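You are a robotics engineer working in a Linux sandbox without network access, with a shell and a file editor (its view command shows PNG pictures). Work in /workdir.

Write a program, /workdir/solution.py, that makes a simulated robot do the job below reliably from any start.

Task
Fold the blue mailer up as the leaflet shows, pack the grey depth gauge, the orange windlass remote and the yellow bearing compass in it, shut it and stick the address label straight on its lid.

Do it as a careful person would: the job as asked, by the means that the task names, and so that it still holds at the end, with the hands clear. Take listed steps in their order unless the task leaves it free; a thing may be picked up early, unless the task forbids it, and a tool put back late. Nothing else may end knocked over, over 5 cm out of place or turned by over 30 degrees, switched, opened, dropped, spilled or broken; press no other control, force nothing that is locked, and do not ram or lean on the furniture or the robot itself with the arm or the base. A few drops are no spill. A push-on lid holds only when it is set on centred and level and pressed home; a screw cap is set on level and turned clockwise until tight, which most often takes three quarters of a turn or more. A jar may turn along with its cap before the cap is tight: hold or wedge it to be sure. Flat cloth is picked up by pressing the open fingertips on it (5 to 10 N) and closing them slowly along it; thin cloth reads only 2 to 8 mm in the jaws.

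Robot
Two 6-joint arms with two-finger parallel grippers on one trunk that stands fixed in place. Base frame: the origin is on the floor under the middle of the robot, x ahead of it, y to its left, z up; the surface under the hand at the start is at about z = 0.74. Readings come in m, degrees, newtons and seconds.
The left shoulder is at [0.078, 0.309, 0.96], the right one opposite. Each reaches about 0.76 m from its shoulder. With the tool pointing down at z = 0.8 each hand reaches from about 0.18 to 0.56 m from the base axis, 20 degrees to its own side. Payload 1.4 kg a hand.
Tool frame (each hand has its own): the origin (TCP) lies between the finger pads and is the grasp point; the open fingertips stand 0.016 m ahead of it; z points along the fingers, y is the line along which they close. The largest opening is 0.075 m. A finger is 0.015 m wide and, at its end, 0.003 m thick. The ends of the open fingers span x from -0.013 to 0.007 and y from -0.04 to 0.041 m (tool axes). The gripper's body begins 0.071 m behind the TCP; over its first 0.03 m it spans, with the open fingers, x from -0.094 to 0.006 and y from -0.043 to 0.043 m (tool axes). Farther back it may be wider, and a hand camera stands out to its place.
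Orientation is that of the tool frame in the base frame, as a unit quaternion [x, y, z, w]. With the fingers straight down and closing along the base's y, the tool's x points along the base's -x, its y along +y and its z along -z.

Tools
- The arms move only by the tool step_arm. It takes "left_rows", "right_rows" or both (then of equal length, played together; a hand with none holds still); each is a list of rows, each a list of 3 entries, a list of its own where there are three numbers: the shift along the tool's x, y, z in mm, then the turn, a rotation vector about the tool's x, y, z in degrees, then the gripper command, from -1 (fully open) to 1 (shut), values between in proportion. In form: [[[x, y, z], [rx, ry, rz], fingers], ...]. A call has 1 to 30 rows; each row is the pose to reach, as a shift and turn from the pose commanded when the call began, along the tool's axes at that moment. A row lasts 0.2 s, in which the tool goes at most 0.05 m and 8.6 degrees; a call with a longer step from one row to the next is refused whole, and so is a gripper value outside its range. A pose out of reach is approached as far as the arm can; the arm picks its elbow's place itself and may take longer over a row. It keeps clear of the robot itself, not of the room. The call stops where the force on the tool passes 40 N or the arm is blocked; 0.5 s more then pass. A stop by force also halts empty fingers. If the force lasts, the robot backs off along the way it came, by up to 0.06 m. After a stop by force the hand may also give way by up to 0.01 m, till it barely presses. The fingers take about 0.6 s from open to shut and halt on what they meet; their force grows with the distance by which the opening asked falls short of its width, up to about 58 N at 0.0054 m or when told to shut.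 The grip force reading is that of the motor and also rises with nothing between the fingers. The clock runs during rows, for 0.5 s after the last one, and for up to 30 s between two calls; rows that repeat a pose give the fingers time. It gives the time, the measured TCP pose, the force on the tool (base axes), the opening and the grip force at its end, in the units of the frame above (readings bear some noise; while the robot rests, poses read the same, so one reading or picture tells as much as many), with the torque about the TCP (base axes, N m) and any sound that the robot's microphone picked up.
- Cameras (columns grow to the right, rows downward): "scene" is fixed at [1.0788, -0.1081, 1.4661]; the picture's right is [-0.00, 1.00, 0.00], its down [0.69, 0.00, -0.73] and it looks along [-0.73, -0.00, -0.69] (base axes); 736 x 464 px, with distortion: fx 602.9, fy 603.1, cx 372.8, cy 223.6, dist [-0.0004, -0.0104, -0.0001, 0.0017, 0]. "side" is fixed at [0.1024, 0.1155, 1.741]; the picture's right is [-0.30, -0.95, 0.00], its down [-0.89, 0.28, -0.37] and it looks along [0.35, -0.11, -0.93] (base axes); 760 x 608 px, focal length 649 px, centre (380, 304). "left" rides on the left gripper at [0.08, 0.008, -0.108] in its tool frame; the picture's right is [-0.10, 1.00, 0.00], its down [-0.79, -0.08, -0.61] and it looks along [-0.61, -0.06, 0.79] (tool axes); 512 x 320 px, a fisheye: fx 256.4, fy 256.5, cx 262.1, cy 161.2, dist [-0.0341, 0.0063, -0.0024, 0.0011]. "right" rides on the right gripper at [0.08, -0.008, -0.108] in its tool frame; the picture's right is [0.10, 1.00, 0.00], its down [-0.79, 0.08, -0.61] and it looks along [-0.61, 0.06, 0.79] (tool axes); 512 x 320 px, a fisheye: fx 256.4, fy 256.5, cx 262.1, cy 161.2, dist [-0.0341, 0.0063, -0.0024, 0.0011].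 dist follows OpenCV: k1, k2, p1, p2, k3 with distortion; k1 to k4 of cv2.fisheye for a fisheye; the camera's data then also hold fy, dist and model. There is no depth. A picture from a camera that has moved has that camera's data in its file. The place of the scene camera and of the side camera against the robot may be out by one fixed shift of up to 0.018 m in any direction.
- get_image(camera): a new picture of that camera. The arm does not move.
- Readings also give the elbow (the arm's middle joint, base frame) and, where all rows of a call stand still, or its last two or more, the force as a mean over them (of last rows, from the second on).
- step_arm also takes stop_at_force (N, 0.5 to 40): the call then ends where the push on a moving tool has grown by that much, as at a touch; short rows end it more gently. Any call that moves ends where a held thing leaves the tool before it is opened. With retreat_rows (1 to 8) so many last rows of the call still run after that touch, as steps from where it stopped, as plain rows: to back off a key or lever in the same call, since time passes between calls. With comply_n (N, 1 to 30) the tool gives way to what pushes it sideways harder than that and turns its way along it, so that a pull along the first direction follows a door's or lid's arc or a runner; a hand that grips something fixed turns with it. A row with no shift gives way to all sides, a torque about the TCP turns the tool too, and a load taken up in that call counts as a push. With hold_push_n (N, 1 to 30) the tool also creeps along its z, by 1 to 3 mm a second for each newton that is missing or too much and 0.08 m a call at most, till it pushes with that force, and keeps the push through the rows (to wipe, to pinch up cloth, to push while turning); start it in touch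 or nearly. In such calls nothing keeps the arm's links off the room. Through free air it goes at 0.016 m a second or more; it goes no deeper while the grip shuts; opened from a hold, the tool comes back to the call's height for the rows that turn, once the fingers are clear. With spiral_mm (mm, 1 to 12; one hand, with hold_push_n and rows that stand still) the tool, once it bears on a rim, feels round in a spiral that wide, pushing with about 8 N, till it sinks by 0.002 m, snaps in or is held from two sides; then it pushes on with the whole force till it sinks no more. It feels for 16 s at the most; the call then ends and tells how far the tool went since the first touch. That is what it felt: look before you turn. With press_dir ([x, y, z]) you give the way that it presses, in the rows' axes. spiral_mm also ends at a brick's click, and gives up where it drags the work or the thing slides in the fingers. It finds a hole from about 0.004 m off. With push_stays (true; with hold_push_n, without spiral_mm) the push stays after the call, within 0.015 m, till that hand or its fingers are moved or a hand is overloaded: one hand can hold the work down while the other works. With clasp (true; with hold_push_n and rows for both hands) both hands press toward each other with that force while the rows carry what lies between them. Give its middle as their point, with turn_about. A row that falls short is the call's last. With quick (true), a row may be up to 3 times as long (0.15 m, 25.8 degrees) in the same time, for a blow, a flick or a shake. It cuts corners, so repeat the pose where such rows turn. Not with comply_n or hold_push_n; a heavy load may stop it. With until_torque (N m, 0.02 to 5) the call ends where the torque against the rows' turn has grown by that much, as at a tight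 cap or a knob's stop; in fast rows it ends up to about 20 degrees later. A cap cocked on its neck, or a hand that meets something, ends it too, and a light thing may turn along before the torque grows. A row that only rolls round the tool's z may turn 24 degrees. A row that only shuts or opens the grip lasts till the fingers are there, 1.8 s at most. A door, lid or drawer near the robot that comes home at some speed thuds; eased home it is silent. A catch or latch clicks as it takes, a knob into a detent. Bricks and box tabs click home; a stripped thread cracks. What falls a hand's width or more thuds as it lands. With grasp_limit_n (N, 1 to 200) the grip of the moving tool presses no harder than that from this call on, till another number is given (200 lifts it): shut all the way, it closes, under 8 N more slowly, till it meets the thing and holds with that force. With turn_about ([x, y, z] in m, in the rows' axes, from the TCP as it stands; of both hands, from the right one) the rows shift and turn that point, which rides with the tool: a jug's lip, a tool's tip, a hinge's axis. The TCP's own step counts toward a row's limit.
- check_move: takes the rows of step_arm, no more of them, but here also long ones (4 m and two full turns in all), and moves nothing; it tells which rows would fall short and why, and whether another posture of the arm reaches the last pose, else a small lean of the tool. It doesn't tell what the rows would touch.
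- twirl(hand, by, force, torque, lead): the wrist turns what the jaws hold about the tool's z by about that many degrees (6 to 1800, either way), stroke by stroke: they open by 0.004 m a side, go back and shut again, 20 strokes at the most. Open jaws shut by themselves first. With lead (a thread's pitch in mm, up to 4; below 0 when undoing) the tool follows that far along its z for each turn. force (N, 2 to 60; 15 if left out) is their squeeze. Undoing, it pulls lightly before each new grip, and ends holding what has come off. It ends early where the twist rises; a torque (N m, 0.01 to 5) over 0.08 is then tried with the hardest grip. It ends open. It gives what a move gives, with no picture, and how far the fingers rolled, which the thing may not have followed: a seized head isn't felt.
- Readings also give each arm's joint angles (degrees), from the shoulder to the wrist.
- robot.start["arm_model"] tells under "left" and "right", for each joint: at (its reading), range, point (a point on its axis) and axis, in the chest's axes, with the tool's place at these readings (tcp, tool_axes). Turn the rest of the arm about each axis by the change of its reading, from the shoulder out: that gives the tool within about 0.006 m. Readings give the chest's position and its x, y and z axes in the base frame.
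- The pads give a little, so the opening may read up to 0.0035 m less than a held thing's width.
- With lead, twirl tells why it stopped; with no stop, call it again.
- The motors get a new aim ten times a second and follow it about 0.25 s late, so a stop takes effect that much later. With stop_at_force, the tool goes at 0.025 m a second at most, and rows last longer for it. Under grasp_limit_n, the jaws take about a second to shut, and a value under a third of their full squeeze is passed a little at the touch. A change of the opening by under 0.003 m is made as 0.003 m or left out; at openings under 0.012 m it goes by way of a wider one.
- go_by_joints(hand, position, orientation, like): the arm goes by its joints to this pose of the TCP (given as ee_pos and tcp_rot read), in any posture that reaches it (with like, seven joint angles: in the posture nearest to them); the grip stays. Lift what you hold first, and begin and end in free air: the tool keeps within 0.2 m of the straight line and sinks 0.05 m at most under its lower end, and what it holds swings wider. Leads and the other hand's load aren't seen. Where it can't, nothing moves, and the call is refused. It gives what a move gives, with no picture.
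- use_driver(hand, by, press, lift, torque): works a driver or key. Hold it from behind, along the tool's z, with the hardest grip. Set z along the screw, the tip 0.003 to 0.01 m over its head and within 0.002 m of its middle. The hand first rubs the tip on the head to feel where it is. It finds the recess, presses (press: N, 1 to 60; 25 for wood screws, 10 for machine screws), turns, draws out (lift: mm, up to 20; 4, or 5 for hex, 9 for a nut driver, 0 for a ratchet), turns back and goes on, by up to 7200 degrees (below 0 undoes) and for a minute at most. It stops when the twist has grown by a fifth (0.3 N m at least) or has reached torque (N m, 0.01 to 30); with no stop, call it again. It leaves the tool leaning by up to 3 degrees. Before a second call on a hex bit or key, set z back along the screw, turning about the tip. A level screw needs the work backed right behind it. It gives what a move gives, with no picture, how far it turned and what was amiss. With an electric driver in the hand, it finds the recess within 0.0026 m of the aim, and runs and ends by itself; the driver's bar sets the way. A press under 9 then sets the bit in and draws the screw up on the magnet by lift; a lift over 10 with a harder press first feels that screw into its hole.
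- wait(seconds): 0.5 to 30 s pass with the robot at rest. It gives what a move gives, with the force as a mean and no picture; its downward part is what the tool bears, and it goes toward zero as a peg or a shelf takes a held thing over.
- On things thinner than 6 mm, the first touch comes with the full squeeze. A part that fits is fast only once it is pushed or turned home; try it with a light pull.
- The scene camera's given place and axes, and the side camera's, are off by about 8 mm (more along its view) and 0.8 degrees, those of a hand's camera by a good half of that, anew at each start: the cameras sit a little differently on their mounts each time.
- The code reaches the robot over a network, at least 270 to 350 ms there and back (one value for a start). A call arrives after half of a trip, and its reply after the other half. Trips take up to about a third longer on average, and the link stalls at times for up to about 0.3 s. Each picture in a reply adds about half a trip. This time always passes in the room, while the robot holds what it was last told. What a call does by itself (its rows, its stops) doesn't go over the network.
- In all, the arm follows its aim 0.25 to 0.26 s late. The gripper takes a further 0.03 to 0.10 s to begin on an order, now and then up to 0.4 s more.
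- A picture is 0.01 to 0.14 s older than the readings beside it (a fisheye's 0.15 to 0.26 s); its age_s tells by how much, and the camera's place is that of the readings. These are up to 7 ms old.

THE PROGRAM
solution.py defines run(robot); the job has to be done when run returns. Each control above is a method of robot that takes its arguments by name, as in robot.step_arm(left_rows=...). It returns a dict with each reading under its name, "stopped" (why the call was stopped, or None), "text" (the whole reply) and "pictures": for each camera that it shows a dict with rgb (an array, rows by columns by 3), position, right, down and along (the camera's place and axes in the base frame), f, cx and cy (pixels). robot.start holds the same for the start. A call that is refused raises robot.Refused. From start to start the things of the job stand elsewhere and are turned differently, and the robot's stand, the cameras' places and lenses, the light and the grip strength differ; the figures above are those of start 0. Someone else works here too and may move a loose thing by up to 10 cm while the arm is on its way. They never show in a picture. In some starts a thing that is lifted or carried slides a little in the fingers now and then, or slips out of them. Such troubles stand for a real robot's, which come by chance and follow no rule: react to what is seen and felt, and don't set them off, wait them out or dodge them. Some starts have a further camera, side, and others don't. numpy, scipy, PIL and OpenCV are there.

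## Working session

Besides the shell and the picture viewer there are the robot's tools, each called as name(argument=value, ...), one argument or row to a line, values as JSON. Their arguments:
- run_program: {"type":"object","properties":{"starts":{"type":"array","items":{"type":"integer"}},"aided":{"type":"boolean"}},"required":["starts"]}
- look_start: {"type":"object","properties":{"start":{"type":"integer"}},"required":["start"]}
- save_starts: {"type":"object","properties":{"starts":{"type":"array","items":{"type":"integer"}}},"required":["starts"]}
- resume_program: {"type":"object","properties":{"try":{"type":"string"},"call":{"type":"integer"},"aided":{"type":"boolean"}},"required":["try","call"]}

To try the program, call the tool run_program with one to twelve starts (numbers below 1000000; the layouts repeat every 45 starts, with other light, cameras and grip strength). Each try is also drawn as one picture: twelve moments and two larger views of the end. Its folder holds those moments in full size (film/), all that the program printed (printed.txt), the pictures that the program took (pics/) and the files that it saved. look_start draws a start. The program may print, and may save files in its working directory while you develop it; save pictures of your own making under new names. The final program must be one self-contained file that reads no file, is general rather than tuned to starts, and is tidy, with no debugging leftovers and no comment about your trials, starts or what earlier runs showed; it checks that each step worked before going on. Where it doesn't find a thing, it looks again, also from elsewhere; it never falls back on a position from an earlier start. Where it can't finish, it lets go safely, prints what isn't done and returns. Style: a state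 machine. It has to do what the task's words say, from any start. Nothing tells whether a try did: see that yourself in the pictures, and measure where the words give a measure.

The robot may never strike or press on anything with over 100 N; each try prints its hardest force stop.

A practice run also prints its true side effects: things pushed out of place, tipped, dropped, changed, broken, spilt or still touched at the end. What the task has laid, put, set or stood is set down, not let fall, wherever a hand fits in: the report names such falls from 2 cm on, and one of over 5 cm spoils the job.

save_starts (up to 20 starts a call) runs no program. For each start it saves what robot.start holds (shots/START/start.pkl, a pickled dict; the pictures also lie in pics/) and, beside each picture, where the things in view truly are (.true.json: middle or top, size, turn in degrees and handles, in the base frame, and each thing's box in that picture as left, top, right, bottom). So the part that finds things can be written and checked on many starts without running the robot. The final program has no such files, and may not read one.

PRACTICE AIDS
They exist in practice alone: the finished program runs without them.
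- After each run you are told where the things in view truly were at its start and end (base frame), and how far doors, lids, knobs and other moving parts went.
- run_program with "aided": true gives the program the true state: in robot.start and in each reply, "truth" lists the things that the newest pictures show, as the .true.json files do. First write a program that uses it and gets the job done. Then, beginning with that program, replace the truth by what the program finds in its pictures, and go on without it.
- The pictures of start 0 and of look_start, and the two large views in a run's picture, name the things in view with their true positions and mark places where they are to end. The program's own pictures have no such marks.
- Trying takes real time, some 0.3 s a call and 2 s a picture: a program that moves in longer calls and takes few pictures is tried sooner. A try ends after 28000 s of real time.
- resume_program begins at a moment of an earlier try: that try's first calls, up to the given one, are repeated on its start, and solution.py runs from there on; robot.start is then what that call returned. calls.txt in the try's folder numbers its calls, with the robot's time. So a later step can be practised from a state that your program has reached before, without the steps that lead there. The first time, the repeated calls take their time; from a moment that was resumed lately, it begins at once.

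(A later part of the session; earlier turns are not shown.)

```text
truly, parts that move: blue mailer front wall turns from 90 (shut) to 0 (open) degrees: 0 at the start, 0 to 148.7 on the way, 89.2 at the end; blue mailer right front ear turns from 90 (shut) to 0 (open) degrees: -0 at the start, -35.6 to 147.1 on the way, 89.6 at the end; blue mailer right outer wall turns from 90 (shut) to 0 (open) degrees: 0 at the start, -0.1 to 90.4 on the way, 89.7 at the end; blue mailer left front ear turns from 90 (shut) to 0 (open) degrees: -0 at the start, -35.6 to 146.3 on the way, 89.5 at the end; blue mailer right wall top turns from 90 (shut) to 0 (open) degrees: 0 at the start, -0.4 to 99.6 on the way, 80 at the end; blue mailer back wall turns from 90 (shut) to 0 (open) degrees: -0 at the start, -0 to 91.1 on the way, 91.1 at the end; blue mailer left outer wall turns from 90 (shut) to 0 (open) degrees: 0 at the start, 0 to 90.4 on the way, 89.6 at the end; blue mailer right inner wall turns from 90 (shut) to 0 (open) degrees: 0 at the start, 0 to 108.4 on the way, 99.3 at the end
Setback at "lock the walls": stopped in row 3 (right hand): the force on the tool passed its limit at 40 N (the readings are from after the stop); the commanded pose is now the measured one
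The mailer is folded, packed, shut and labelled.

start 139: the program ran to its end; ended at 2276 s after 962 calls; force stops 1, the hardest at 40 N; side effects: none; picture: runs/086_start139/film.png
truly, at the start (base frame, m): blue mailer middle [0.401, -0.137, 0.741], turned -74.0 degrees; grey depth gauge middle [0.686, 0.235, 0.758], turned -95.0 degrees; blue mailer inside top [0.405, -0.136, 0.743], turned -74.0 degrees; orange windlass remote middle [0.596, 0.238, 0.758], turned -88.0 degrees; yellow bearing compass middle [0.511, 0.241, 0.758], turned -92.0 degrees; address label middle [0.591, -0.439, 0.815], turned -81.0 degrees; blue mailer front wall middle [0.31, -0.164, 0.741], turned to 0.0 degrees (shut 90.0, open 0.0); blue mailer right front ear middle [0.347, -0.286, 0.741], turned to -0.0 degrees (shut 90.0, open 0.0); blue mailer right outer wall middle [0.439, -0.269, 0.741], turned to 0.0 degrees (shut 90.0, open 0.0); blue mailer left front ear middle [0.276, -0.041, 0.741], turned to -0.0 degrees (shut 90.0, open 0.0); blue mailer back wall middle [0.493, -0.111, 0.741], turned to -0.0 degrees (shut 90.0, open 0.0); blue mailer left outer wall middle [0.363, -0.006, 0.741], turned to 0.0 degrees (shut 90.0, open 0.0); blue mailer right wall top middle [0.45, -0.304, 0.741], turned to 0.0 degrees (shut 90.0, open 0.0); blue mailer right back ear middle [0.527, -0.234, 0.741], turned to 0.0 degrees (shut 90.0, open 0.0); blue mailer left wall top middle [0.353, 0.03, 0.741], turned to 0.0 degrees (shut 90.0, open 0.0); blue mailer left back ear middle [0.456, 0.011, 0.741], turned to 0.0 degrees (shut 90.0, open 0.0)
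truly, at the end (base frame, m): blue mailer middle [0.343, 0.011, 0.741], turned -92.0 degrees; grey depth gauge middle [0.351, 0.07, 0.752], turned -178.0 degrees; blue mailer inside top [0.347, 0.011, 0.743], turned -92.0 degrees; orange windlass remote middle [0.352, 0.006, 0.752], turned -2.0 degrees; yellow bearing compass middle [0.344, -0.046, 0.752], turned -137.0 degrees; address label middle [0.34, -0.008, 0.808], turned -92.0 degrees; blue mailer left wall top middle [0.347, 0.112, 0.809], turned to 85.1 degrees (shut 90.0, open 0.0); blue mailer right wall top middle [0.339, -0.089, 0.809], turned to 82.1 degrees (shut 90.0, open 0.0); blue mailer left outer wall middle [0.347, 0.115, 0.775], turned to 89.6 degrees (shut 90.0, open 0.0); blue mailer left inner wall middle [0.346, 0.108, 0.776], turned to 94.2 degrees (shut 90.0, open 0.0); blue mailer left lid wing middle [0.347, 0.102, 0.781], turned to 92.7 degrees (shut 90.0, open 0.0); blue mailer right outer wall middle [0.339, -0.092, 0.775], turned to 89.6 degrees (shut 90.0, open 0.0); blue mailer right inner wall middle [0.339, -0.085, 0.776], turned to 97.2 degrees (shut 90.0, open 0.0); blue mailer right lid wing middle [0.34, -0.079, 0.781], turned to 92.5 degrees (shut 90.0, open 0.0); label feeder middle [0.629, -0.433, 0.777], turned -81.0 degrees; blue mailer lid middle [0.343, 0.011, 0.806], turned to 91.1 degrees (shut 90.0, open 0.0)
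truly, parts that move: blue mailer front wall turns from 90 (shut) to 0 (open) degrees: 0 at the start, 0 to 147.2 on the way, 89.3 at the end; blue mailer right front ear turns from 90 (shut) to 0 (open) degrees: -0 at the start, -28.3 to 146.6 on the way, 89.5 at the end; blue mailer right outer wall turns from 90 (shut) to 0 (open) degrees: 0 at the start, 0 to 90.4 on the way, 89.6 at the end; blue mailer left front ear turns from 90 (shut) to 0 (open) degrees: -0 at the start, -28.3 to 146.2 on the way, 89.5 at the end; blue mailer back wall turns from 90 (shut) to 0 (open) degrees: -0 at the start, -0 to 91.1 on the way, 91.1 at the end; blue mailer left outer wall turns from 90 (shut) to 0 (open) degrees: 0 at the start, 0 to 90.4 on the way, 89.6 at the end; blue mailer right wall top turns from 90 (shut) to 0 (open) degrees: 0 at the start, -0.4 to 99.5 on the way, 82.1 at the end; blue mailer right back ear turns from 90 (shut) to 0 (open) degrees: 0 at the start, 0 to 148 on the way, 89.5 at the end
Setback at "fold the front": stopped in row 8 (right hand): the force on the tool passed its limit at 40 N (the readings are from after the stop); the commanded pose is now the measured one
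Setback at "fetch an item": stopped in row 1 (left hand): the arm was blocked (hand on something outside); the commanded pose is now the measured one
The mailer is folded, packed, shut and labelled.

start 140: the program ran to its end; ended at 2157 s after 909 calls; force stops 0; side effects: none; picture: runs/086_start140/film.png
truly, at the start (base frame, m): blue mailer middle [0.345, 0.011, 0.741], turned -67.0 degrees; grey depth gauge middle [0.619, 0.311, 0.758], turned -99.0 degrees; blue mailer inside top [0.349, 0.012, 0.743], turned -67.0 degrees; orange windlass remote middle [0.529, 0.321, 0.758], turned -92.0 degrees; yellow bearing compass middle [0.445, 0.33, 0.758], turned -96.0 degrees; address label middle [0.561, -0.291, 0.815], turned -67.0 degrees; blue mailer front wall middle [0.258, -0.027, 0.741], turned to 0.0 degrees (shut 90.0, open 0.0); blue mailer right front ear middle [0.31, -0.144, 0.741], turned to -0.0 degrees (shut 90.0, open 0.0); blue mailer right outer wall middle [0.4, -0.115, 0.741], turned to 0.0 degrees (shut 90.0, open 0.0); blue mailer left front ear middle [0.209, 0.091, 0.741], turned to -0.0 degrees (shut 90.0, open 0.0); blue mailer right wall top middle [0.414, -0.149, 0.741], turned to 0.0 degrees (shut 90.0, open 0.0); blue mailer left outer wall middle [0.291, 0.136, 0.741], turned to 0.0 degrees (shut 90.0, open 0.0); blue mailer back wall middle [0.433, 0.048, 0.741], turned to -0.0 degrees (shut 90.0, open 0.0); blue mailer left inner wall middle [0.263, 0.204, 0.741], turned to 0.0 degrees (shut 90.0, open 0.0); blue mailer left wall top middle [0.277, 0.17, 0.741], turned to 0.0 degrees (shut 90.0, open 0.0); blue mailer left back ear middle [0.381, 0.165, 0.741], turned to 0.0 degrees (shut 90.0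, open 0.0)
truly, at the end (base frame, m): blue mailer middle [0.361, 0.009, 0.741], turned -91.0 degrees; grey depth gauge middle [0.361, 0.062, 0.752], turned -177.0 degrees; blue mailer inside top [0.365, 0.009, 0.743], turned -91.0 degrees; orange windlass remote middle [0.37, 0.008, 0.752], turned -178.0 degrees; yellow bearing compass middle [0.373, -0.052, 0.752], turned -124.0 degrees; address label middle [0.356, -0.014, 0.808], turned -91.0 degrees; blue mailer left wall top middle [0.362, 0.109, 0.809], turned to 82.1 degrees (shut 90.0, open 0.0); blue mailer right wall top middle [0.36, -0.091, 0.809], turned to 80.9 degrees (shut 90.0, open 0.0); blue mailer left front ear middle [0.328, 0.11, 0.774], turned to 89.6 degrees (shut 90.0, open 0.0); blue mailer left outer wall middle [0.362, 0.113, 0.775], turned to 89.6 degrees (shut 90.0, open 0.0); instrument board middle [0.534, 0.321, 0.744], turned -96.0 degrees; blue mailer left inner wall middle [0.362, 0.105, 0.776], turned to 97.3 degrees (shut 90.0, open 0.0); blue mailer left lid wing middle [0.363, 0.101, 0.781], turned to 89.9 degrees (shut 90.0, open 0.0); blue mailer left back ear middle [0.395, 0.109, 0.773], turned to 89.6 degrees (shut 90.0, open 0.0); blue mailer right outer wall middle [0.36, -0.094, 0.775], turned to 89.7 degrees (shut 90.0, open 0.0); blue mailer right front ear middle [0.326, -0.091, 0.774], turned to 89.6 degrees (shut 90.0, open 0.0)
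truly, parts that move: blue mailer front wall turns from 90 (shut) to 0 (open) degrees: 0 at the start, 0 to 145.6 on the way, 89.2 at the end; blue mailer right front ear turns from 90 (shut) to 0 (open) degrees: -0 at the start, -25.5 to 146.6 on the way, 89.6 at the end; blue mailer right outer wall turns from 90 (shut) to 0 (open) degrees: 0 at the start, 0 to 90.4 on the way, 89.7 at the end; blue mailer left front ear turns from 90 (shut) to 0 (open) degrees: -0 at the start, -12.2 to 146.7 on the way, 89.6 at the end; blue mailer right wall top turns from 90 (shut) to 0 (open) degrees: 0 at the start, -0.3 to 99.5 on the way, 80.9 at the end; blue mailer left outer wall turns from 90 (shut) to 0 (open) degrees: 0 at the start, -0.1 to 90.4 on the way, 89.6 at the end; blue mailer back wall turns from 90 (shut) to 0 (open) degrees: -0 at the start, -0.2 to 91.1 on the way, 91.1 at the end; blue mailer left inner wall turns from 90 (shut) to 0 (open) degrees: 0 at the start, 0 to 111.9 on the way, 97.3 at the end
Setback at "fetch an item": stopped in row 4 (left hand): the held thing left the tool; the commanded pose is now the measured one
The yellow bearing compass has slipped out of the fingers.
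The mailer is folded, packed, shut and labelled.

start 141: the program ran to its end; ended at 1954 s after 703 calls; force stops 0; side effects: none; picture: runs/086_start141/film.png
truly, at the start (base frame, m): blue mailer middle [0.245, -0.02, 0.741], turned -75.0 degrees; grey depth gauge middle [0.514, 0.3, 0.758], turned -104.0 degrees; blue mailer inside top [0.249, -0.019, 0.743], turned -75.0 degrees; orange windlass remote middle [0.426, 0.318, 0.758], turned -97.0 degrees; yellow bearing compass middle [0.343, 0.334, 0.758], turned -101.0 degrees; address label middle [0.43, -0.271, 0.815], turned -68.0 degrees; blue mailer back wall middle [0.337, 0.005, 0.741], turned to -0.0 degrees (shut 90.0, open 0.0); blue mailer right outer wall middle [0.281, -0.152, 0.741], turned to 0.0 degrees (shut 90.0, open 0.0); blue mailer front wall middle [0.154, -0.044, 0.741], turned to 0.0 degrees (shut 90.0, open 0.0); blue mailer right back ear middle [0.369, -0.119, 0.741], turned to 0.0 degrees (shut 90.0, open 0.0); blue mailer right wall top middle [0.29, -0.188, 0.741], turned to 0.0 degrees (shut 90.0, open 0.0); blue mailer right front ear middle [0.188, -0.167, 0.741], turned to -0.0 degrees (shut 90.0, open 0.0); blue mailer left outer wall middle [0.21, 0.113, 0.741], turned to 0.0 degrees (shut 90.0, open 0.0); blue mailer lid middle [0.427, 0.029, 0.741], turned to -0.0 degrees (shut 90.0, open 0.0); blue mailer left back ear middle [0.303, 0.128, 0.741], turned to 0.0 degrees (shut 90.0, open 0.0); blue mailer right inner wall middle [0.3, -0.223, 0.741], turned to 0.0 degrees (shut 90.0, open 0.0)
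truly, at the end (base frame, m): blue mailer middle [0.357, -0.01, 0.742], turned -100.0 degrees; grey depth gauge middle [0.514, 0.3, 0.758], turned -104.0 degrees; blue mailer inside top [0.361, -0.011, 0.743], turned -100.0 degrees; orange windlass remote middle [0.426, 0.318, 0.758], turned -97.0 degrees; yellow bearing compass middle [0.343, 0.334, 0.758], turned -101.0 degrees; address label middle [0.43, -0.271, 0.815], turned -68.0 degrees; blue mailer front wall middle [0.299, 0.0, 0.775], turned to 93.9 degrees (shut 90.0, open 0.0); blue mailer right front ear middle [0.26, -0.116, 0.775], turned to -38.0 degrees (shut 90.0, open 0.0); blue mailer right back ear middle [0.403, -0.13, 0.782], turned to 69.0 degrees (shut 90.0, open 0.0); blue mailer left front ear middle [0.304, 0.123, 0.775], turned to -37.9 degrees (shut 90.0, open 0.0); blue mailer back wall middle [0.441, -0.026, 0.765], turned to 43.9 degrees (shut 90.0, open 0.0); blue mailer left back ear middle [0.44, 0.077, 0.784], turned to 88.7 degrees (shut 90.0, open 0.0); blue mailer lid middle [0.508, -0.038, 0.829], turned to -1.0 degrees (shut 90.0, open 0.0); blue mailer right outer wall middle [0.332, -0.145, 0.742], turned to 0.1 degrees (shut 90.0, open 0.0); blue mailer right lid wing middle [0.487, -0.153, 0.829], turned to 0.9 degrees (shut 90.0, open 0.0); blue mailer left outer wall middle [0.382, 0.124, 0.742], turned to 0.6 degrees (shut 90.0, open 0.0)
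truly, parts that move: blue mailer back wall turns from 90 (shut) to 0 (open) degrees: -0 at the start, -0.1 to 87.6 on the way, 43.9 at the end; blue mailer right outer wall turns from 90 (shut) to 0 (open) degrees: 0 at the start, -0.1 to 0.1 on the way, 0.1 at the end; blue mailer front wall turns from 90 (shut) to 0 (open) degrees: 0 at the start, 0 to 157.9 on the way, 93.9 at the end; blue mailer right back ear turns from 90 (shut) to 0 (open) degrees: 0 at the start, 0 to 146.7 on the way, 69 at the end; blue mailer right wall top turns from 90 (shut) to 0 (open) degrees: 0 at the start, -0.5 to 1.7 on the way, -0.5 at the end; blue mailer right front ear turns from 90 (shut) to 0 (open) degrees: -0 at the start, -68.1 to 0.1 on the way, -38 at the end; blue mailer left outer wall turns from 90 (shut) to 0 (open) degrees: 0 at the start, -0.1 to 0.6 on the way, 0.6 at the end; blue mailer lid turns from 90 (shut) to 0 (open) degrees: -0 at the start, -1.4 to 0.1 on the way, -1 at the end
Setback at "lift the back": the fingers hold nothing
Setback at "fold the ears": there is no room for the hands
Setback at "fold the ears": there is no room for the hands
Setback at "fold the ears": there is no room for the hands
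Setback at "fold the ears": there is no room for the hands
Setback at "fold the ears": there is no room for the hands
Setback at "fold the ears": there is no room for the hands
Setback at "fold the ears": there is no room for the hands
Setback at "fold the ears": there is no room for the hands
Setback at "fold the ears": there is no room for the hands
Setback at "fold the ears": there is no room for the hands
Stopped at "fold the ears". Not done: fold the mailer up, pack the grey depth gauge, pack the orange windlass remote, pack the yellow bearing compass, shut the lid, stick the label on.

start 142: the program ran to its end; ended at 738 s after 307 calls; force stops 0; side effects: none; picture: runs/086_start142/film.png
truly, at the start (base frame, m): blue mailer middle [0.356, -0.072, 0.741], turned -73.0 degrees; grey depth gauge middle [0.613, 0.251, 0.758], turned -104.0 degrees; blue mailer inside top [0.36, -0.071, 0.743], turned -73.0 degrees; orange windlass remote middle [0.524, 0.268, 0.758], turned -97.0 degrees; yellow bearing compass middle [0.441, 0.284, 0.758], turned -101.0 degrees; address label middle [0.557, -0.347, 0.815], turned -103.0 degrees; blue mailer front wall middle [0.265, -0.099, 0.741], turned to 0.0 degrees (shut 90.0, open 0.0); blue mailer right front ear middle [0.303, -0.221, 0.741], turned to -0.0 degrees (shut 90.0, open 0.0); blue mailer right outer wall middle [0.395, -0.203, 0.741], turned to 0.0 degrees (shut 90.0, open 0.0); blue mailer right wall top middle [0.406, -0.238, 0.741], turned to 0.0 degrees (shut 90.0, open 0.0); blue mailer back wall middle [0.447, -0.045, 0.741], turned to -0.0 degrees (shut 90.0, open 0.0); blue mailer right inner wall middle [0.416, -0.273, 0.741], turned to 0.0 degrees (shut 90.0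, open 0.0); blue mailer right back ear middle [0.482, -0.167, 0.741], turned to 0.0 degrees (shut 90.0, open 0.0); blue mailer left front ear middle [0.23, 0.024, 0.741], turned to -0.0 degrees (shut 90.0, open 0.0); blue mailer left outer wall middle [0.317, 0.06, 0.741], turned to 0.0 degrees (shut 90.0, open 0.0); blue mailer left wall top middle [0.307, 0.095, 0.741], turned to 0.0 degrees (shut 90.0, open 0.0)
truly, at the end (base frame, m): blue mailer middle [0.35, -0.082, 0.742], turned -74.0 degrees; grey depth gauge middle [0.613, 0.251, 0.758], turned -104.0 degrees; blue mailer inside top [0.354, -0.081, 0.743], turned -74.0 degrees; orange windlass remote middle [0.524, 0.268, 0.758], turned -97.0 degrees; yellow bearing compass middle [0.441, 0.284, 0.758], turned -101.0 degrees; address label middle [0.557, -0.347, 0.815], turned -103.0 degrees; blue mailer left back ear middle [0.398, 0.035, 0.78], turned to 90.7 degrees (shut 90.0, open 0.0); blue mailer back wall middle [0.438, -0.057, 0.756], turned to 26.3 degrees (shut 90.0, open 0.0); blue mailer right back ear middle [0.453, -0.157, 0.78], turned to 88.3 degrees (shut 90.0, open 0.0); blue mailer front wall middle [0.259, -0.108, 0.742], turned to 0.0 degrees (shut 90.0, open 0.0); blue mailer lid middle [0.519, -0.033, 0.797], turned to -0.7 degrees (shut 90.0, open 0.0); blue mailer left outer wall middle [0.312, 0.05, 0.742], turned to -0.0 degrees (shut 90.0, open 0.0); blue mailer left front ear middle [0.225, 0.015, 0.742], turned to 0.4 degrees (shut 90.0, open 0.0); blue mailer left lid wing middle [0.487, 0.079, 0.797], turned to 0.0 degrees (shut 90.0, open 0.0); blue mailer left wall top middle [0.302, 0.085, 0.742], turned to 0.3 degrees (shut 90.0, open 0.0); blue mailer right outer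 wall middle [0.388, -0.213, 0.742], turned to 0.1 degrees (shut 90.0, open 0.0)
truly, parts that move: blue mailer front wall turns from 90 (shut) to 0 (open) degrees: 0 at the start, 0 to 0 on the way, 0 at the end; blue mailer right front ear turns from 90 (shut) to 0 (open) degrees: -0 at the start, -0 to -0 on the way, 0 at the end; blue mailer right outer wall turns from 90 (shut) to 0 (open) degrees: 0 at the start, 0 to 0.1 on the way, 0.1 at the end; blue mailer right wall top turns from 90 (shut) to 0 (open) degrees: 0 at the start, -0.8 to 0.8 on the way, -0.8 at the end; blue mailer back wall turns from 90 (shut) to 0 (open) degrees: -0 at the start, -0 to 57.6 on the way, 26.3 at the end; blue mailer right inner wall turns from 90 (shut) to 0 (open) degrees: 0 at the start, 0 to 38.4 on the way, 15.1 at the end; blue mailer right back ear turns from 90 (shut) to 0 (open) degrees: 0 at the start, 0 to 147.9 on the way, 88.3 at the end; blue mailer left front ear turns from 90 (shut) to 0 (open) degrees: -0 at the start, -0 to 0.4 on the way, 0.4 at the end
Setback at "lift the back": the mailer is not where it was
Setback at "lift the back": the mailer is not where it was
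Setback at "lift the back": the mailer is not where it was
Setback at "lift the back": the mailer is not where it was
Setback at "lift the back": the mailer is not where it was
Setback at "lift the back": the mailer is not where it was
Stopped at "lift the back". Not done: fold the mailer up, pack the grey depth gauge, pack the orange windlass remote, pack the yellow bearing compass, shut the lid, stick the label on.

start 143: the program ran to its end; ended at 2444 s after 1054 calls; force stops 0; side effects: none; picture: runs/086_start143/film.png
truly, at the start (base frame, m): blue mailer middle [0.281, 0.006, 0.741], turned -76.0 degrees; grey depth gauge middle [0.536, 0.314, 0.758], turned -99.0 degrees; blue mailer inside top [0.285, 0.007, 0.743], turned -76.0 degrees; orange windlass remote middle [0.446, 0.323, 0.758], turned -92.0 degrees; yellow bearing compass middle [0.362, 0.332, 0.758], turned -96.0 degrees; address label middle [0.465, -0.26, 0.815], turned -107.0 degrees; blue mailer front wall middle [0.189, -0.017, 0.741], turned to 0.0 degrees (shut 90.0, open 0.0); instrument board middle [0.451, 0.323, 0.744], turned -96.0 degrees; blue mailer back wall middle [0.373, 0.03, 0.741], turned to -0.0 degrees (shut 90.0, open 0.0); blue mailer right outer wall middle [0.314, -0.126, 0.741], turned to 0.0 degrees (shut 90.0, open 0.0); blue mailer right front ear middle [0.221, -0.14, 0.741], turned to -0.0 degrees (shut 90.0, open 0.0); blue mailer right back ear middle [0.403, -0.094, 0.741], turned to 0.0 degrees (shut 90.0, open 0.0); blue mailer right wall top middle [0.323, -0.162, 0.741], turned to 0.0 degrees (shut 90.0, open 0.0); blue mailer left outer wall middle [0.247, 0.139, 0.741], turned to 0.0 degrees (shut 90.0, open 0.0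); blue mailer left inner wall middle [0.229, 0.21, 0.741], turned to 0.0 degrees (shut 90.0, open 0.0); blue mailer left front ear middle [0.159, 0.107, 0.741], turned to -0.0 degrees (shut 90.0, open 0.0)
truly, at the end (base frame, m): blue mailer middle [0.352, 0.006, 0.741], turned -95.0 degrees; grey depth gauge middle [0.354, 0.063, 0.752], turned 177.0 degrees; blue mailer inside top [0.356, 0.006, 0.743], turned -95.0 degrees; orange windlass remote middle [0.358, 0.007, 0.752], turned 176.0 degrees; yellow bearing compass middle [0.357, -0.043, 0.752], turned 103.0 degrees; address label middle [0.35, -0.012, 0.808], turned -96.0 degrees; instrument board middle [0.451, 0.323, 0.744], turned -96.0 degrees; label feeder middle [0.501, -0.271, 0.777], turned -107.0 degrees; blue mailer left wall top middle [0.361, 0.106, 0.809], turned to 82.4 degrees (shut 90.0, open 0.0); blue mailer right wall top middle [0.343, -0.094, 0.809], turned to 82.1 degrees (shut 90.0, open 0.0); blue mailer left front ear middle [0.327, 0.109, 0.774], turned to 89.6 degrees (shut 90.0, open 0.0); blue mailer left outer wall middle [0.361, 0.109, 0.775], turned to 89.6 degrees (shut 90.0, open 0.0); blue mailer left inner wall middle [0.361, 0.102, 0.776], turned to 97.0 degrees (shut 90.0, open 0.0); blue mailer left lid wing middle [0.361, 0.097, 0.781], turned to 90.5 degrees (shut 90.0, open 0.0); blue mailer right outer wall middle [0.343, -0.097, 0.775], turned to 89.6 degrees (shut 90.0, open 0.0); blue mailer right front ear middle [0.309, -0.091, 0.774], turned to 89.6 degrees (shut 90.0, open 0.0)
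truly, parts that move: blue mailer front wall turns from 90 (shut) to 0 (open) degrees: 0 at the start, 0 to 146.8 on the way, 89.2 at the end; blue mailer back wall turns from 90 (shut) to 0 (open) degrees: -0 at the start, -0.4 to 91.1 on the way, 91.1 at the end; blue mailer right outer wall turns from 90 (shut) to 0 (open) degrees: 0 at the start, 0 to 90.4 on the way, 89.6 at the end; blue mailer right front ear turns from 90 (shut) to 0 (open) degrees: -0 at the start, -27.9 to 146.3 on the way, 89.6 at the end; blue mailer right back ear turns from 90 (shut) to 0 (open) degrees: 0 at the start, 0 to 147.3 on the way, 89.6 at the end; blue mailer right wall top turns from 90 (shut) to 0 (open) degrees: 0 at the start, -0.5 to 98.9 on the way, 82.1 at the end; blue mailer left outer wall turns from 90 (shut) to 0 (open) degrees: 0 at the start, -0.2 to 90.4 on the way, 89.6 at the end; blue mailer left inner wall turns from 90 (shut) to 0 (open) degrees: 0 at the start, 0 to 109.8 on the way, 97 at the end
Setback at "fetch an item": the orange windlass remote is not where it was
The mailer is folded, packed, shut and labelled.

start 144: the program ran to its end; ended at 2245 s after 973 calls; force stops 3, the hardest at 40 N; side effects: none; picture: runs/086_start144/film.png
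truly, at the start (base frame, m): blue mailer middle [0.319, -0.141, 0.741], turned -96.0 degrees; grey depth gauge middle [0.559, 0.212, 0.758], turned -98.0 degrees; blue mailer inside top [0.323, -0.141, 0.743], turned -96.0 degrees; orange windlass remote middle [0.469, 0.219, 0.758], turned -91.0 degrees; yellow bearing compass middle [0.384, 0.226, 0.758], turned -95.0 degrees; address label middle [0.51, -0.378, 0.815], turned -88.0 degrees; blue mailer right outer wall middle [0.306, -0.277, 0.741], turned to 0.0 degrees (shut 90.0, open 0.0); blue mailer back wall middle [0.414, -0.15, 0.741], turned to -0.0 degrees (shut 90.0, open 0.0); blue mailer right back ear middle [0.4, -0.277, 0.741], turned to 0.0 degrees (shut 90.0, open 0.0); blue mailer right wall top middle [0.302, -0.314, 0.741], turned to 0.0 degrees (shut 90.0, open 0.0); blue mailer front wall middle [0.225, -0.131, 0.741], turned to 0.0 degrees (shut 90.0, open 0.0); blue mailer right front ear middle [0.213, -0.258, 0.741], turned to -0.0 degrees (shut 90.0, open 0.0); blue mailer right inner wall middle [0.298, -0.35, 0.741], turned to 0.0 degrees (shut 90.0, open 0.0); blue mailer right lid wing middle [0.496, -0.276, 0.741], turned to 0.0 degrees (shut 90.0, open 0.0); blue mailer lid middle [0.507, -0.159, 0.741], turned to -0.0 degrees (shut 90.0, open 0.0); blue mailer left outer wall middle [0.333, -0.004, 0.741], turned to 0.0 degrees (shut 90.0, open 0.0)
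truly, at the end (base frame, m): address label middle [0.335, -0.018, 0.808], turned -94.0 degrees; blue mailer right wall top middle [0.335, -0.101, 0.809], turned to 80.6 degrees (shut 90.0, open 0.0); blue mailer left wall top middle [0.345, 0.1, 0.809], turned to 82.9 degrees (shut 90.0, open 0.0); label feeder middle [0.548, -0.377, 0.777], turned -88.0 degrees; instrument board middle [0.474, 0.219, 0.744], turned -95.0 degrees; blue mailer right outer wall middle [0.335, -0.104, 0.775], turned to 89.7 degrees (shut 90.0, open 0.0); blue mailer right inner wall middle [0.335, -0.097, 0.777], turned to 98.7 degrees (shut 90.0, open 0.0); blue mailer left outer wall middle [0.345, 0.103, 0.775], turned to 89.6 degrees (shut 90.0, open 0.0); blue mailer left inner wall middle [0.344, 0.096, 0.776], turned to 96.5 degrees (shut 90.0, open 0.0); blue mailer left lid wing middle [0.345, 0.091, 0.781], turned to 91.5 degrees (shut 90.0, open 0.0); teal crew t-shirt middle [0.572, 0.456, 0.774], its own corners (two of the hem, then the upper outer ends) [[0.538, 0.345, 0.751], [0.629, 0.451, 0.746], [0.615, 0.464, 0.758], [0.498, 0.417, 0.745]], the middle of its top edge [0.601, 0.519, 0.749], 19% lying open; white washing basket middle [0.58, 0.448, 0.77], turned 0.0 degrees; blue mailer lid middle [0.34, -0.001, 0.806], turned to 91.1 degrees (shut 90.0, open 0.0); blue mailer front wall middle [0.278, 0.003, 0.775], turned to 89.2 degrees (shut 90.0, open 0.0); blue mailer tuck flap middle [0.281, 0.002, 0.774], turned to 88.6 degrees (shut 90.0, open 0.0); blue mailer back wall middle [0.4, -0.004, 0.775], turned to 91.1 degrees (shut 90.0, open 0.0)
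truly, parts that move: blue mailer right outer wall turns from 90 (shut) to 0 (open) degrees: 0 at the start, -0.1 to 90.4 on the way, 89.7 at the end; blue mailer back wall turns from 90 (shut) to 0 (open) degrees: -0 at the start, -0 to 91.1 on the way, 91.1 at the end; blue mailer right back ear turns from 90 (shut) to 0 (open) degrees: 0 at the start, 0 to 147.4 on the way, 89.6 at the end; blue mailer right wall top turns from 90 (shut) to 0 (open) degrees: 0 at the start, -0.1 to 99.5 on the way, 80.6 at the end; blue mailer front wall turns from 90 (shut) to 0 (open) degrees: 0 at the start, 0 to 147.3 on the way, 89.2 at the end; blue mailer right front ear turns from 90 (shut) to 0 (open) degrees: -0 at the start, -28.3 to 146.5 on the way, 89.6 at the end; blue mailer right inner wall turns from 90 (shut) to 0 (open) degrees: 0 at the start, 0 to 108.6 on the way, 98.7 at the end; blue mailer right lid wing turns from 90 (shut) to 0 (open) degrees: 0 at the start, 0 to 153.7 on the way, 91.4 at the end
Setback at "crease the flaps": stopped in row 8 (right hand): the force on the tool passed its limit at 40 N (the readings are from after the stop); the commanded pose is now the measured one
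Setback at "fold the front": stopped in row 1 (right hand): the force on the tool passed its limit at 40 N (the readings are from after the stop); the commanded pose is now the measured one
Setback at "lay the item": stopped in row 7 (left hand): the force on the tool passed its limit at 40 N (the readings are from after the stop); the commanded pose is now the measured one
The mailer is folded, packed, shut and labelled.

start 145: the program ran to its end; ended at 3428 s after 1693 calls; force stops 2, the hardest at 40 N; side effects: none; picture: runs/086_start145/film.png
truly, at the start (base frame, m): blue mailer middle [0.343, -0.1, 0.741], turned -72.0 degrees; grey depth gauge middle [0.614, 0.238, 0.758], turned -93.0 degrees; blue mailer inside top [0.347, -0.098, 0.743], turned -72.0 degrees; orange windlass remote middle [0.524, 0.238, 0.758], turned -86.0 degrees; yellow bearing compass middle [0.439, 0.238, 0.758], turned -90.0 degrees; address label middle [0.502, -0.347, 0.815], turned -108.0 degrees; blue mailer front wall middle [0.253, -0.129, 0.741], turned to 0.0 degrees (shut 90.0, open 0.0); blue mailer left outer wall middle [0.301, 0.031, 0.741], turned to 0.0 degrees (shut 90.0, open 0.0); blue mailer back wall middle [0.434, -0.07, 0.741], turned to -0.0 degrees (shut 90.0, open 0.0); blue mailer left front ear middle [0.215, -0.008, 0.741], turned to -0.0 degrees (shut 90.0, open 0.0); blue mailer left wall top middle [0.289, 0.066, 0.741], turned to 0.0 degrees (shut 90.0, open 0.0); blue mailer left back ear middle [0.393, 0.051, 0.741], turned to 0.0 degrees (shut 90.0, open 0.0); blue mailer right outer wall middle [0.386, -0.23, 0.741], turned to 0.0 degrees (shut 90.0, open 0.0); blue mailer right front ear middle [0.294,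 -0.25, 0.741], turned to -0.0 degrees (shut 90.0, open 0.0); blue mailer left inner wall middle [0.278, 0.1, 0.741], turned to 0.0 degrees (shut 90.0, open 0.0); blue mailer right back ear middle [0.472, -0.191, 0.741], turned to 0.0 degrees (shut 90.0, open 0.0)
truly, at the end (base frame, m): blue mailer middle [0.369, -0.09, 0.742], turned -112.0 degrees; grey depth gauge middle [0.614, 0.238, 0.758], turned -93.0 degrees; blue mailer inside top [0.373, -0.092, 0.743], turned -112.0 degrees; orange windlass remote middle [0.524, 0.238, 0.758], turned -86.0 degrees; yellow bearing compass middle [0.439, 0.238, 0.758], turned -90.0 degrees; address label middle [0.502, -0.347, 0.815], turned -108.0 degrees; blue mailer left inner wall middle [0.412, 0.017, 0.813], turned to 77.7 degrees (shut 90.0, open 0.0); blue mailer left wall top middle [0.424, 0.044, 0.797], turned to 29.1 degrees (shut 90.0, open 0.0); blue mailer left front ear middle [0.373, 0.017, 0.775], turned to 88.0 degrees (shut 90.0, open 0.0); blue mailer left outer wall middle [0.416, 0.025, 0.768], turned to 51.4 degrees (shut 90.0, open 0.0); blue mailer front wall middle [0.31, -0.066, 0.775], turned to 86.2 degrees (shut 90.0, open 0.0); blue mailer left back ear middle [0.466, -0.022, 0.784], turned to 89.5 degrees (shut 90.0, open 0.0); blue mailer back wall middle [0.448, -0.123, 0.765], turned to 45.2 degrees (shut 90.0, open 0.0); blue mailer left lid wing middle [0.559, -0.041, 0.825], turned to -1.3 degrees (shut 90.0, open 0.0); blue mailer lid middle [0.514, -0.15, 0.825], turned to -7.9 degrees (shut 90.0, open 0.0); blue mailer right front ear middle [0.297, -0.171, 0.775], turned to 85.2 degrees (shut 90.0, open 0.0)
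truly, parts that move: blue mailer front wall turns from 90 (shut) to 0 (open) degrees: 0 at the start, 0 to 144.1 on the way, 86.2 at the end; blue mailer left outer wall turns from 90 (shut) to 0 (open) degrees: 0 at the start, -0.1 to 90.9 on the way, 51.4 at the end; blue mailer back wall turns from 90 (shut) to 0 (open) degrees: -0 at the start, -0 to 92.2 on the way, 45.2 at the end; blue mailer left front ear turns from 90 (shut) to 0 (open) degrees: -0 at the start, -9.1 to 147.8 on the way, 88 at the end; blue mailer left wall top turns from 90 (shut) to 0 (open) degrees: 0 at the start, -2.5 to 72.9 on the way, 29.1 at the end; blue mailer left back ear turns from 90 (shut) to 0 (open) degrees: 0 at the start, 0 to 149.8 on the way, 89.5 at the end; blue mailer right outer wall turns from 90 (shut) to 0 (open) degrees: 0 at the start, -0.1 to 0.7 on the way, 0 at the end; blue mailer right front ear turns from 90 (shut) to 0 (open) degrees: -0 at the start, -21.4 to 147.4 on the way, 85.2 at the end
Setback at "fold the front": stopped in row 8 (right hand): the force on the tool passed its limit at 40 N (the readings are from after the stop); the commanded pose is now the measured one
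Setback at "lock the walls": stopped in row 1 (left hand): the arm was blocked; the commanded pose is now the measured one
Setback at "lock the walls": stopped in row 3 (left hand): the force on the tool passed its limit at 40 N (the readings are from after the stop); the commanded pose is now the measured one
Setback at "lock the walls": stopped in row 3 (left hand): the arm was blocked; the commanded pose is now the measured one
Stopped at "lock the walls". Not done: fold the mailer up, pack the grey depth gauge, pack the orange windlass remote, pack the yellow bearing compass, shut the lid, stick the label on.

start 146: the program ran to its end; ended at 2522 s after 1079 calls; force stops 0; side effects: none; picture: runs/086_start146/film.png
truly, at the start (base frame, m): blue mailer middle [0.35, -0.015, 0.741], turned -101.0 degrees; grey depth gauge middle [0.694, 0.277, 0.758], turned -89.0 degrees; blue mailer inside top [0.354, -0.016, 0.743], turned -101.0 degrees; orange windlass remote middle [0.605, 0.27, 0.758], turned -82.0 degrees; yellow bearing compass middle [0.52, 0.264, 0.758], turned -86.0 degrees; address label middle [0.476, -0.333, 0.815], turned -68.0 degrees; blue mailer right outer wall middle [0.324, -0.15, 0.741], turned to 0.0 degrees (shut 90.0, open 0.0); blue mailer right wall top middle [0.316, -0.186, 0.741], turned to 0.0 degrees (shut 90.0, open 0.0); blue mailer right front ear middle [0.233, -0.122, 0.741], turned to -0.0 degrees (shut 90.0, open 0.0); blue mailer right back ear middle [0.417, -0.158, 0.741], turned to 0.0 degrees (shut 90.0, open 0.0); blue mailer right inner wall middle [0.309, -0.221, 0.741], turned to 0.0 degrees (shut 90.0, open 0.0); blue mailer front wall middle [0.257, 0.003, 0.741], turned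 to 0.0 degrees (shut 90.0, open 0.0); blue mailer back wall middle [0.443, -0.034, 0.741], turned to -0.0 degrees (shut 90.0, open 0.0); blue mailer right lid wing middle [0.513, -0.166, 0.741], turned to 0.0 degrees (shut 90.0, open 0.0); blue mailer lid middle [0.535, -0.051, 0.741], turned to -0.0 degrees (shut 90.0, open 0.0); blue mailer left outer wall middle [0.376, 0.119, 0.741], turned to 0.0 degrees (shut 90.0, open 0.0)
truly, at the end (base frame, m): blue mailer middle [0.337, 0.01, 0.741], turned -96.0 degrees; grey depth gauge middle [0.35, 0.063, 0.752], turned 177.0 degrees; blue mailer inside top [0.341, 0.01, 0.743], turned -96.0 degrees; orange windlass remote middle [0.344, 0.0, 0.752], turned -11.0 degrees; yellow bearing compass middle [0.339, -0.051, 0.752], turned 170.0 degrees; address label middle [0.333, -0.011, 0.808], turned -95.0 degrees; label feeder middle [0.511, -0.318, 0.777], turned -68.0 degrees; blue mailer left wall top middle [0.347, 0.11, 0.809], turned to 83.5 degrees (shut 90.0, open 0.0); blue mailer left front ear middle [0.313, 0.113, 0.774], turned to 89.5 degrees (shut 90.0, open 0.0); blue mailer left outer wall middle [0.348, 0.113, 0.775], turned to 89.6 degrees (shut 90.0, open 0.0); blue mailer right wall top middle [0.327, -0.09, 0.809], turned to 80.4 degrees (shut 90.0, open 0.0); blue mailer left inner wall middle [0.347, 0.106, 0.776], turned to 95.9 degrees (shut 90.0, open 0.0); blue mailer left lid wing middle [0.347, 0.101, 0.781], turned to 90.8 degrees (shut 90.0, open 0.0); blue mailer left back ear middle [0.381, 0.106, 0.773], turned to 89.6 degrees (shut 90.0, open 0.0); blue mailer right outer wall middle [0.326, -0.093, 0.775], turned to 89.7 degrees (shut 90.0, open 0.0); blue mailer right back ear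 middle [0.36, -0.093, 0.773], turned to 89.6 degrees (shut 90.0, open 0.0)
truly, parts that move: blue mailer right outer wall turns from 90 (shut) to 0 (open) degrees: 0 at the start, 0 to 90.4 on the way, 89.7 at the end; blue mailer right wall top turns from 90 (shut) to 0 (open) degrees: 0 at the start, -0.3 to 99.2 on the way, 80.4 at the end; blue mailer right front ear turns from 90 (shut) to 0 (open) degrees: -0 at the start, -71.2 to 146.5 on the way, 89.6 at the end; blue mailer right back ear turns from 90 (shut) to 0 (open) degrees: 0 at the start, 0 to 148.2 on the way, 89.6 at the end; blue mailer right inner wall turns from 90 (shut) to 0 (open) degrees: 0 at the start, 0 to 107 on the way, 98.9 at the end; blue mailer front wall turns from 90 (shut) to 0 (open) degrees: 0 at the start, 0 to 158.9 on the way, 89.3 at the end; blue mailer back wall turns from 90 (shut) to 0 (open) degrees: -0 at the start, -0 to 91.1 on the way, 91.1 at the end; blue mailer right lid wing turns from 90 (shut) to 0 (open) degrees: 0 at the start, -0.2 to 155.6 on the way, 92.1 at the end
Setback at "fetch an item": stopped in row 1 (left hand): the arm was blocked (hand on something outside); the commanded pose is now the measured one
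Setback at "lay the item": stopped in row 4 (left hand): the held thing left the tool; the commanded pose is now the measured one
The grey depth gauge has slipped out of the fingers.
The mailer is folded, packed, shut and labelled.

start 147: the program ran to its end; ended at 2259 s after 959 calls; force stops 0; side effects: none; picture: runs/086_start147/film.png
truly, at the start (base frame, m): blue mailer middle [0.344, -0.18, 0.741], turned -89.0 degrees; grey depth gauge middle [0.633, 0.177, 0.758], turned -94.0 degrees; blue mailer inside top [0.348, -0.18, 0.743], turned -89.0 degrees; orange windlass remote middle [0.543, 0.179, 0.758], turned -87.0 degrees; yellow bearing compass middle [0.458, 0.181, 0.758], turned -91.0 degrees; address label middle [0.524, -0.445, 0.815], turned -105.0 degrees; blue mailer right outer wall middle [0.346, -0.317, 0.741], turned to 0.0 degrees (shut 90.0, open 0.0); blue mailer right back ear middle [0.439, -0.307, 0.741], turned to 0.0 degrees (shut 90.0, open 0.0); blue mailer right wall top middle [0.346, -0.354, 0.741], turned to 0.0 degrees (shut 90.0, open 0.0); blue mailer back wall middle [0.439, -0.179, 0.741], turned to -0.0 degrees (shut 90.0, open 0.0); blue mailer right front ear middle [0.252, -0.309, 0.741], turned to -0.0 degrees (shut 90.0, open 0.0); blue mailer right inner wall middle [0.347, -0.39, 0.741], turned to 0.0 degrees (shut 90.0, open 0.0); blue mailer front wall middle [0.249, -0.181, 0.741], turned to 0.0 degrees (shut 90.0, open 0.0); blue mailer right lid wing middle [0.535, -0.295, 0.741], turned to 0.0 degrees (shut 90.0, open 0.0); blue mailer lid middle [0.533, -0.178, 0.741], turned to -0.0 degrees (shut 90.0, open 0.0); blue mailer left outer wall middle [0.342, -0.043, 0.741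], turned to 0.0 degrees (shut 90.0, open 0.0)
truly, at the end (base frame, m): blue mailer middle [0.343, -0.039, 0.741], turned -98.0 degrees; grey depth gauge middle [0.359, 0.015, 0.752], turned -178.0 degrees; blue mailer inside top [0.347, -0.04, 0.743], turned -98.0 degrees; orange windlass remote middle [0.35, -0.046, 0.752], turned 177.0 degrees; yellow bearing compass middle [0.345, -0.095, 0.752], turned -107.0 degrees; address label middle [0.338, -0.052, 0.808], turned -98.0 degrees; blue mailer right wall top middle [0.329, -0.139, 0.809], turned to 80.2 degrees (shut 90.0, open 0.0); blue mailer right outer wall middle [0.329, -0.142, 0.775], turned to 89.7 degrees (shut 90.0, open 0.0); blue mailer right back ear middle [0.362, -0.143, 0.773], turned to 89.6 degrees (shut 90.0, open 0.0); blue mailer right inner wall middle [0.33, -0.135, 0.777], turned to 99.1 degrees (shut 90.0, open 0.0); blue mailer right lid wing middle [0.331, -0.13, 0.781], turned to 91.9 degrees (shut 90.0, open 0.0); blue mailer right front ear middle [0.295, -0.134, 0.774], turned to 89.6 degrees (shut 90.0, open 0.0); label feeder middle [0.56, -0.455, 0.777], turned -105.0 degrees; blue mailer left wall top middle [0.356, 0.06, 0.809], turned to 82.0 degrees (shut 90.0, open 0.0); blue mailer left front ear middle [0.322, 0.065, 0.774], turned to 89.6 degrees (shut 90.0, open 0.0); blue mailer lid middle [0.343, -0.039, 0.806], turned to 91.1 degrees (shut 90.0, open 0.0)
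truly, parts that move: blue mailer right outer wall turns from 90 (shut) to 0 (open) degrees: 0 at the start, 0 to 90.4 on the way, 89.7 at the end; blue mailer right back ear turns from 90 (shut) to 0 (open) degrees: 0 at the start, 0 to 144.2 on the way, 89.6 at the end; blue mailer right wall top turns from 90 (shut) to 0 (open) degrees: 0 at the start, -0.5 to 99.4 on the way, 80.2 at the end; blue mailer back wall turns from 90 (shut) to 0 (open) degrees: -0 at the start, -0 to 91.1 on the way, 91.1 at the end; blue mailer right front ear turns from 90 (shut) to 0 (open) degrees: -0 at the start, -12.5 to 146.5 on the way, 89.6 at the end; blue mailer right inner wall turns from 90 (shut) to 0 (open) degrees: 0 at the start, 0 to 109.3 on the way, 99.1 at the end; blue mailer front wall turns from 90 (shut) to 0 (open) degrees: 0 at the start, 0 to 146.2 on the way, 89.2 at the end; blue mailer right lid wing turns from 90 (shut) to 0 (open) degrees: 0 at the start, -1.9 to 154.2 on the way, 91.9 at the end
The mailer is folded, packed, shut and labelled.
```

```bash
cd /workdir/runs; ls 086_start141 086_start141/film | head -40; tail -40 086_start142/calls.txt | cut -c1-200
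```

```text
086_start141:
calls.txt
film
film.png
pics
printed.txt
solution.py

086_start141/film:
00_0s.png
01_208s.png
02_591s.png
03_901s.png
04_1111s.png
05_1296s.png
06_1482s.png
07_1575s.png
08_1670s.png
09_1765s.png
10_1902s.png
11_1954s.png
268 650.4 s get_image
269 655.7 s step_arm
270 657.5 s step_arm
271 661.3 s step_arm
272 661.8 s get_image
273 662.3 s get_image
274 664.1 s get_image
275 664.7 s get_image
276 676.4 s step_arm
277 676.9 s get_image
278 677.5 s get_image
279 679.9 s step_arm
280 681.8 s step_arm
281 682.9 s step_arm
282 686.4 s step_arm
283 687.6 s step_arm
284 688.6 s step_arm
285 689.0 s get_image
286 689.6 s get_image
287 691.5 s step_arm
288 692.6 s step_arm
289 693.6 s step_arm
290 694.8 s step_arm
291 696.9 s step_arm
292 699.4 s step_arm
293 700.7 s step_arm
294 703.4 s step_arm
295 714.2 s wait
296 717.5 s step_arm
297 719.0 s step_arm
298 719.4 s get_image
299 720.0 s get_image
300 724.0 s step_arm
301 727.7 s step_arm
302 731.0 s step_arm
303 735.0 s step_arm
304 735.4 s get_image
305 736.0 s get_image
306 736.8 s get_image
307 737.4 s get_image
```

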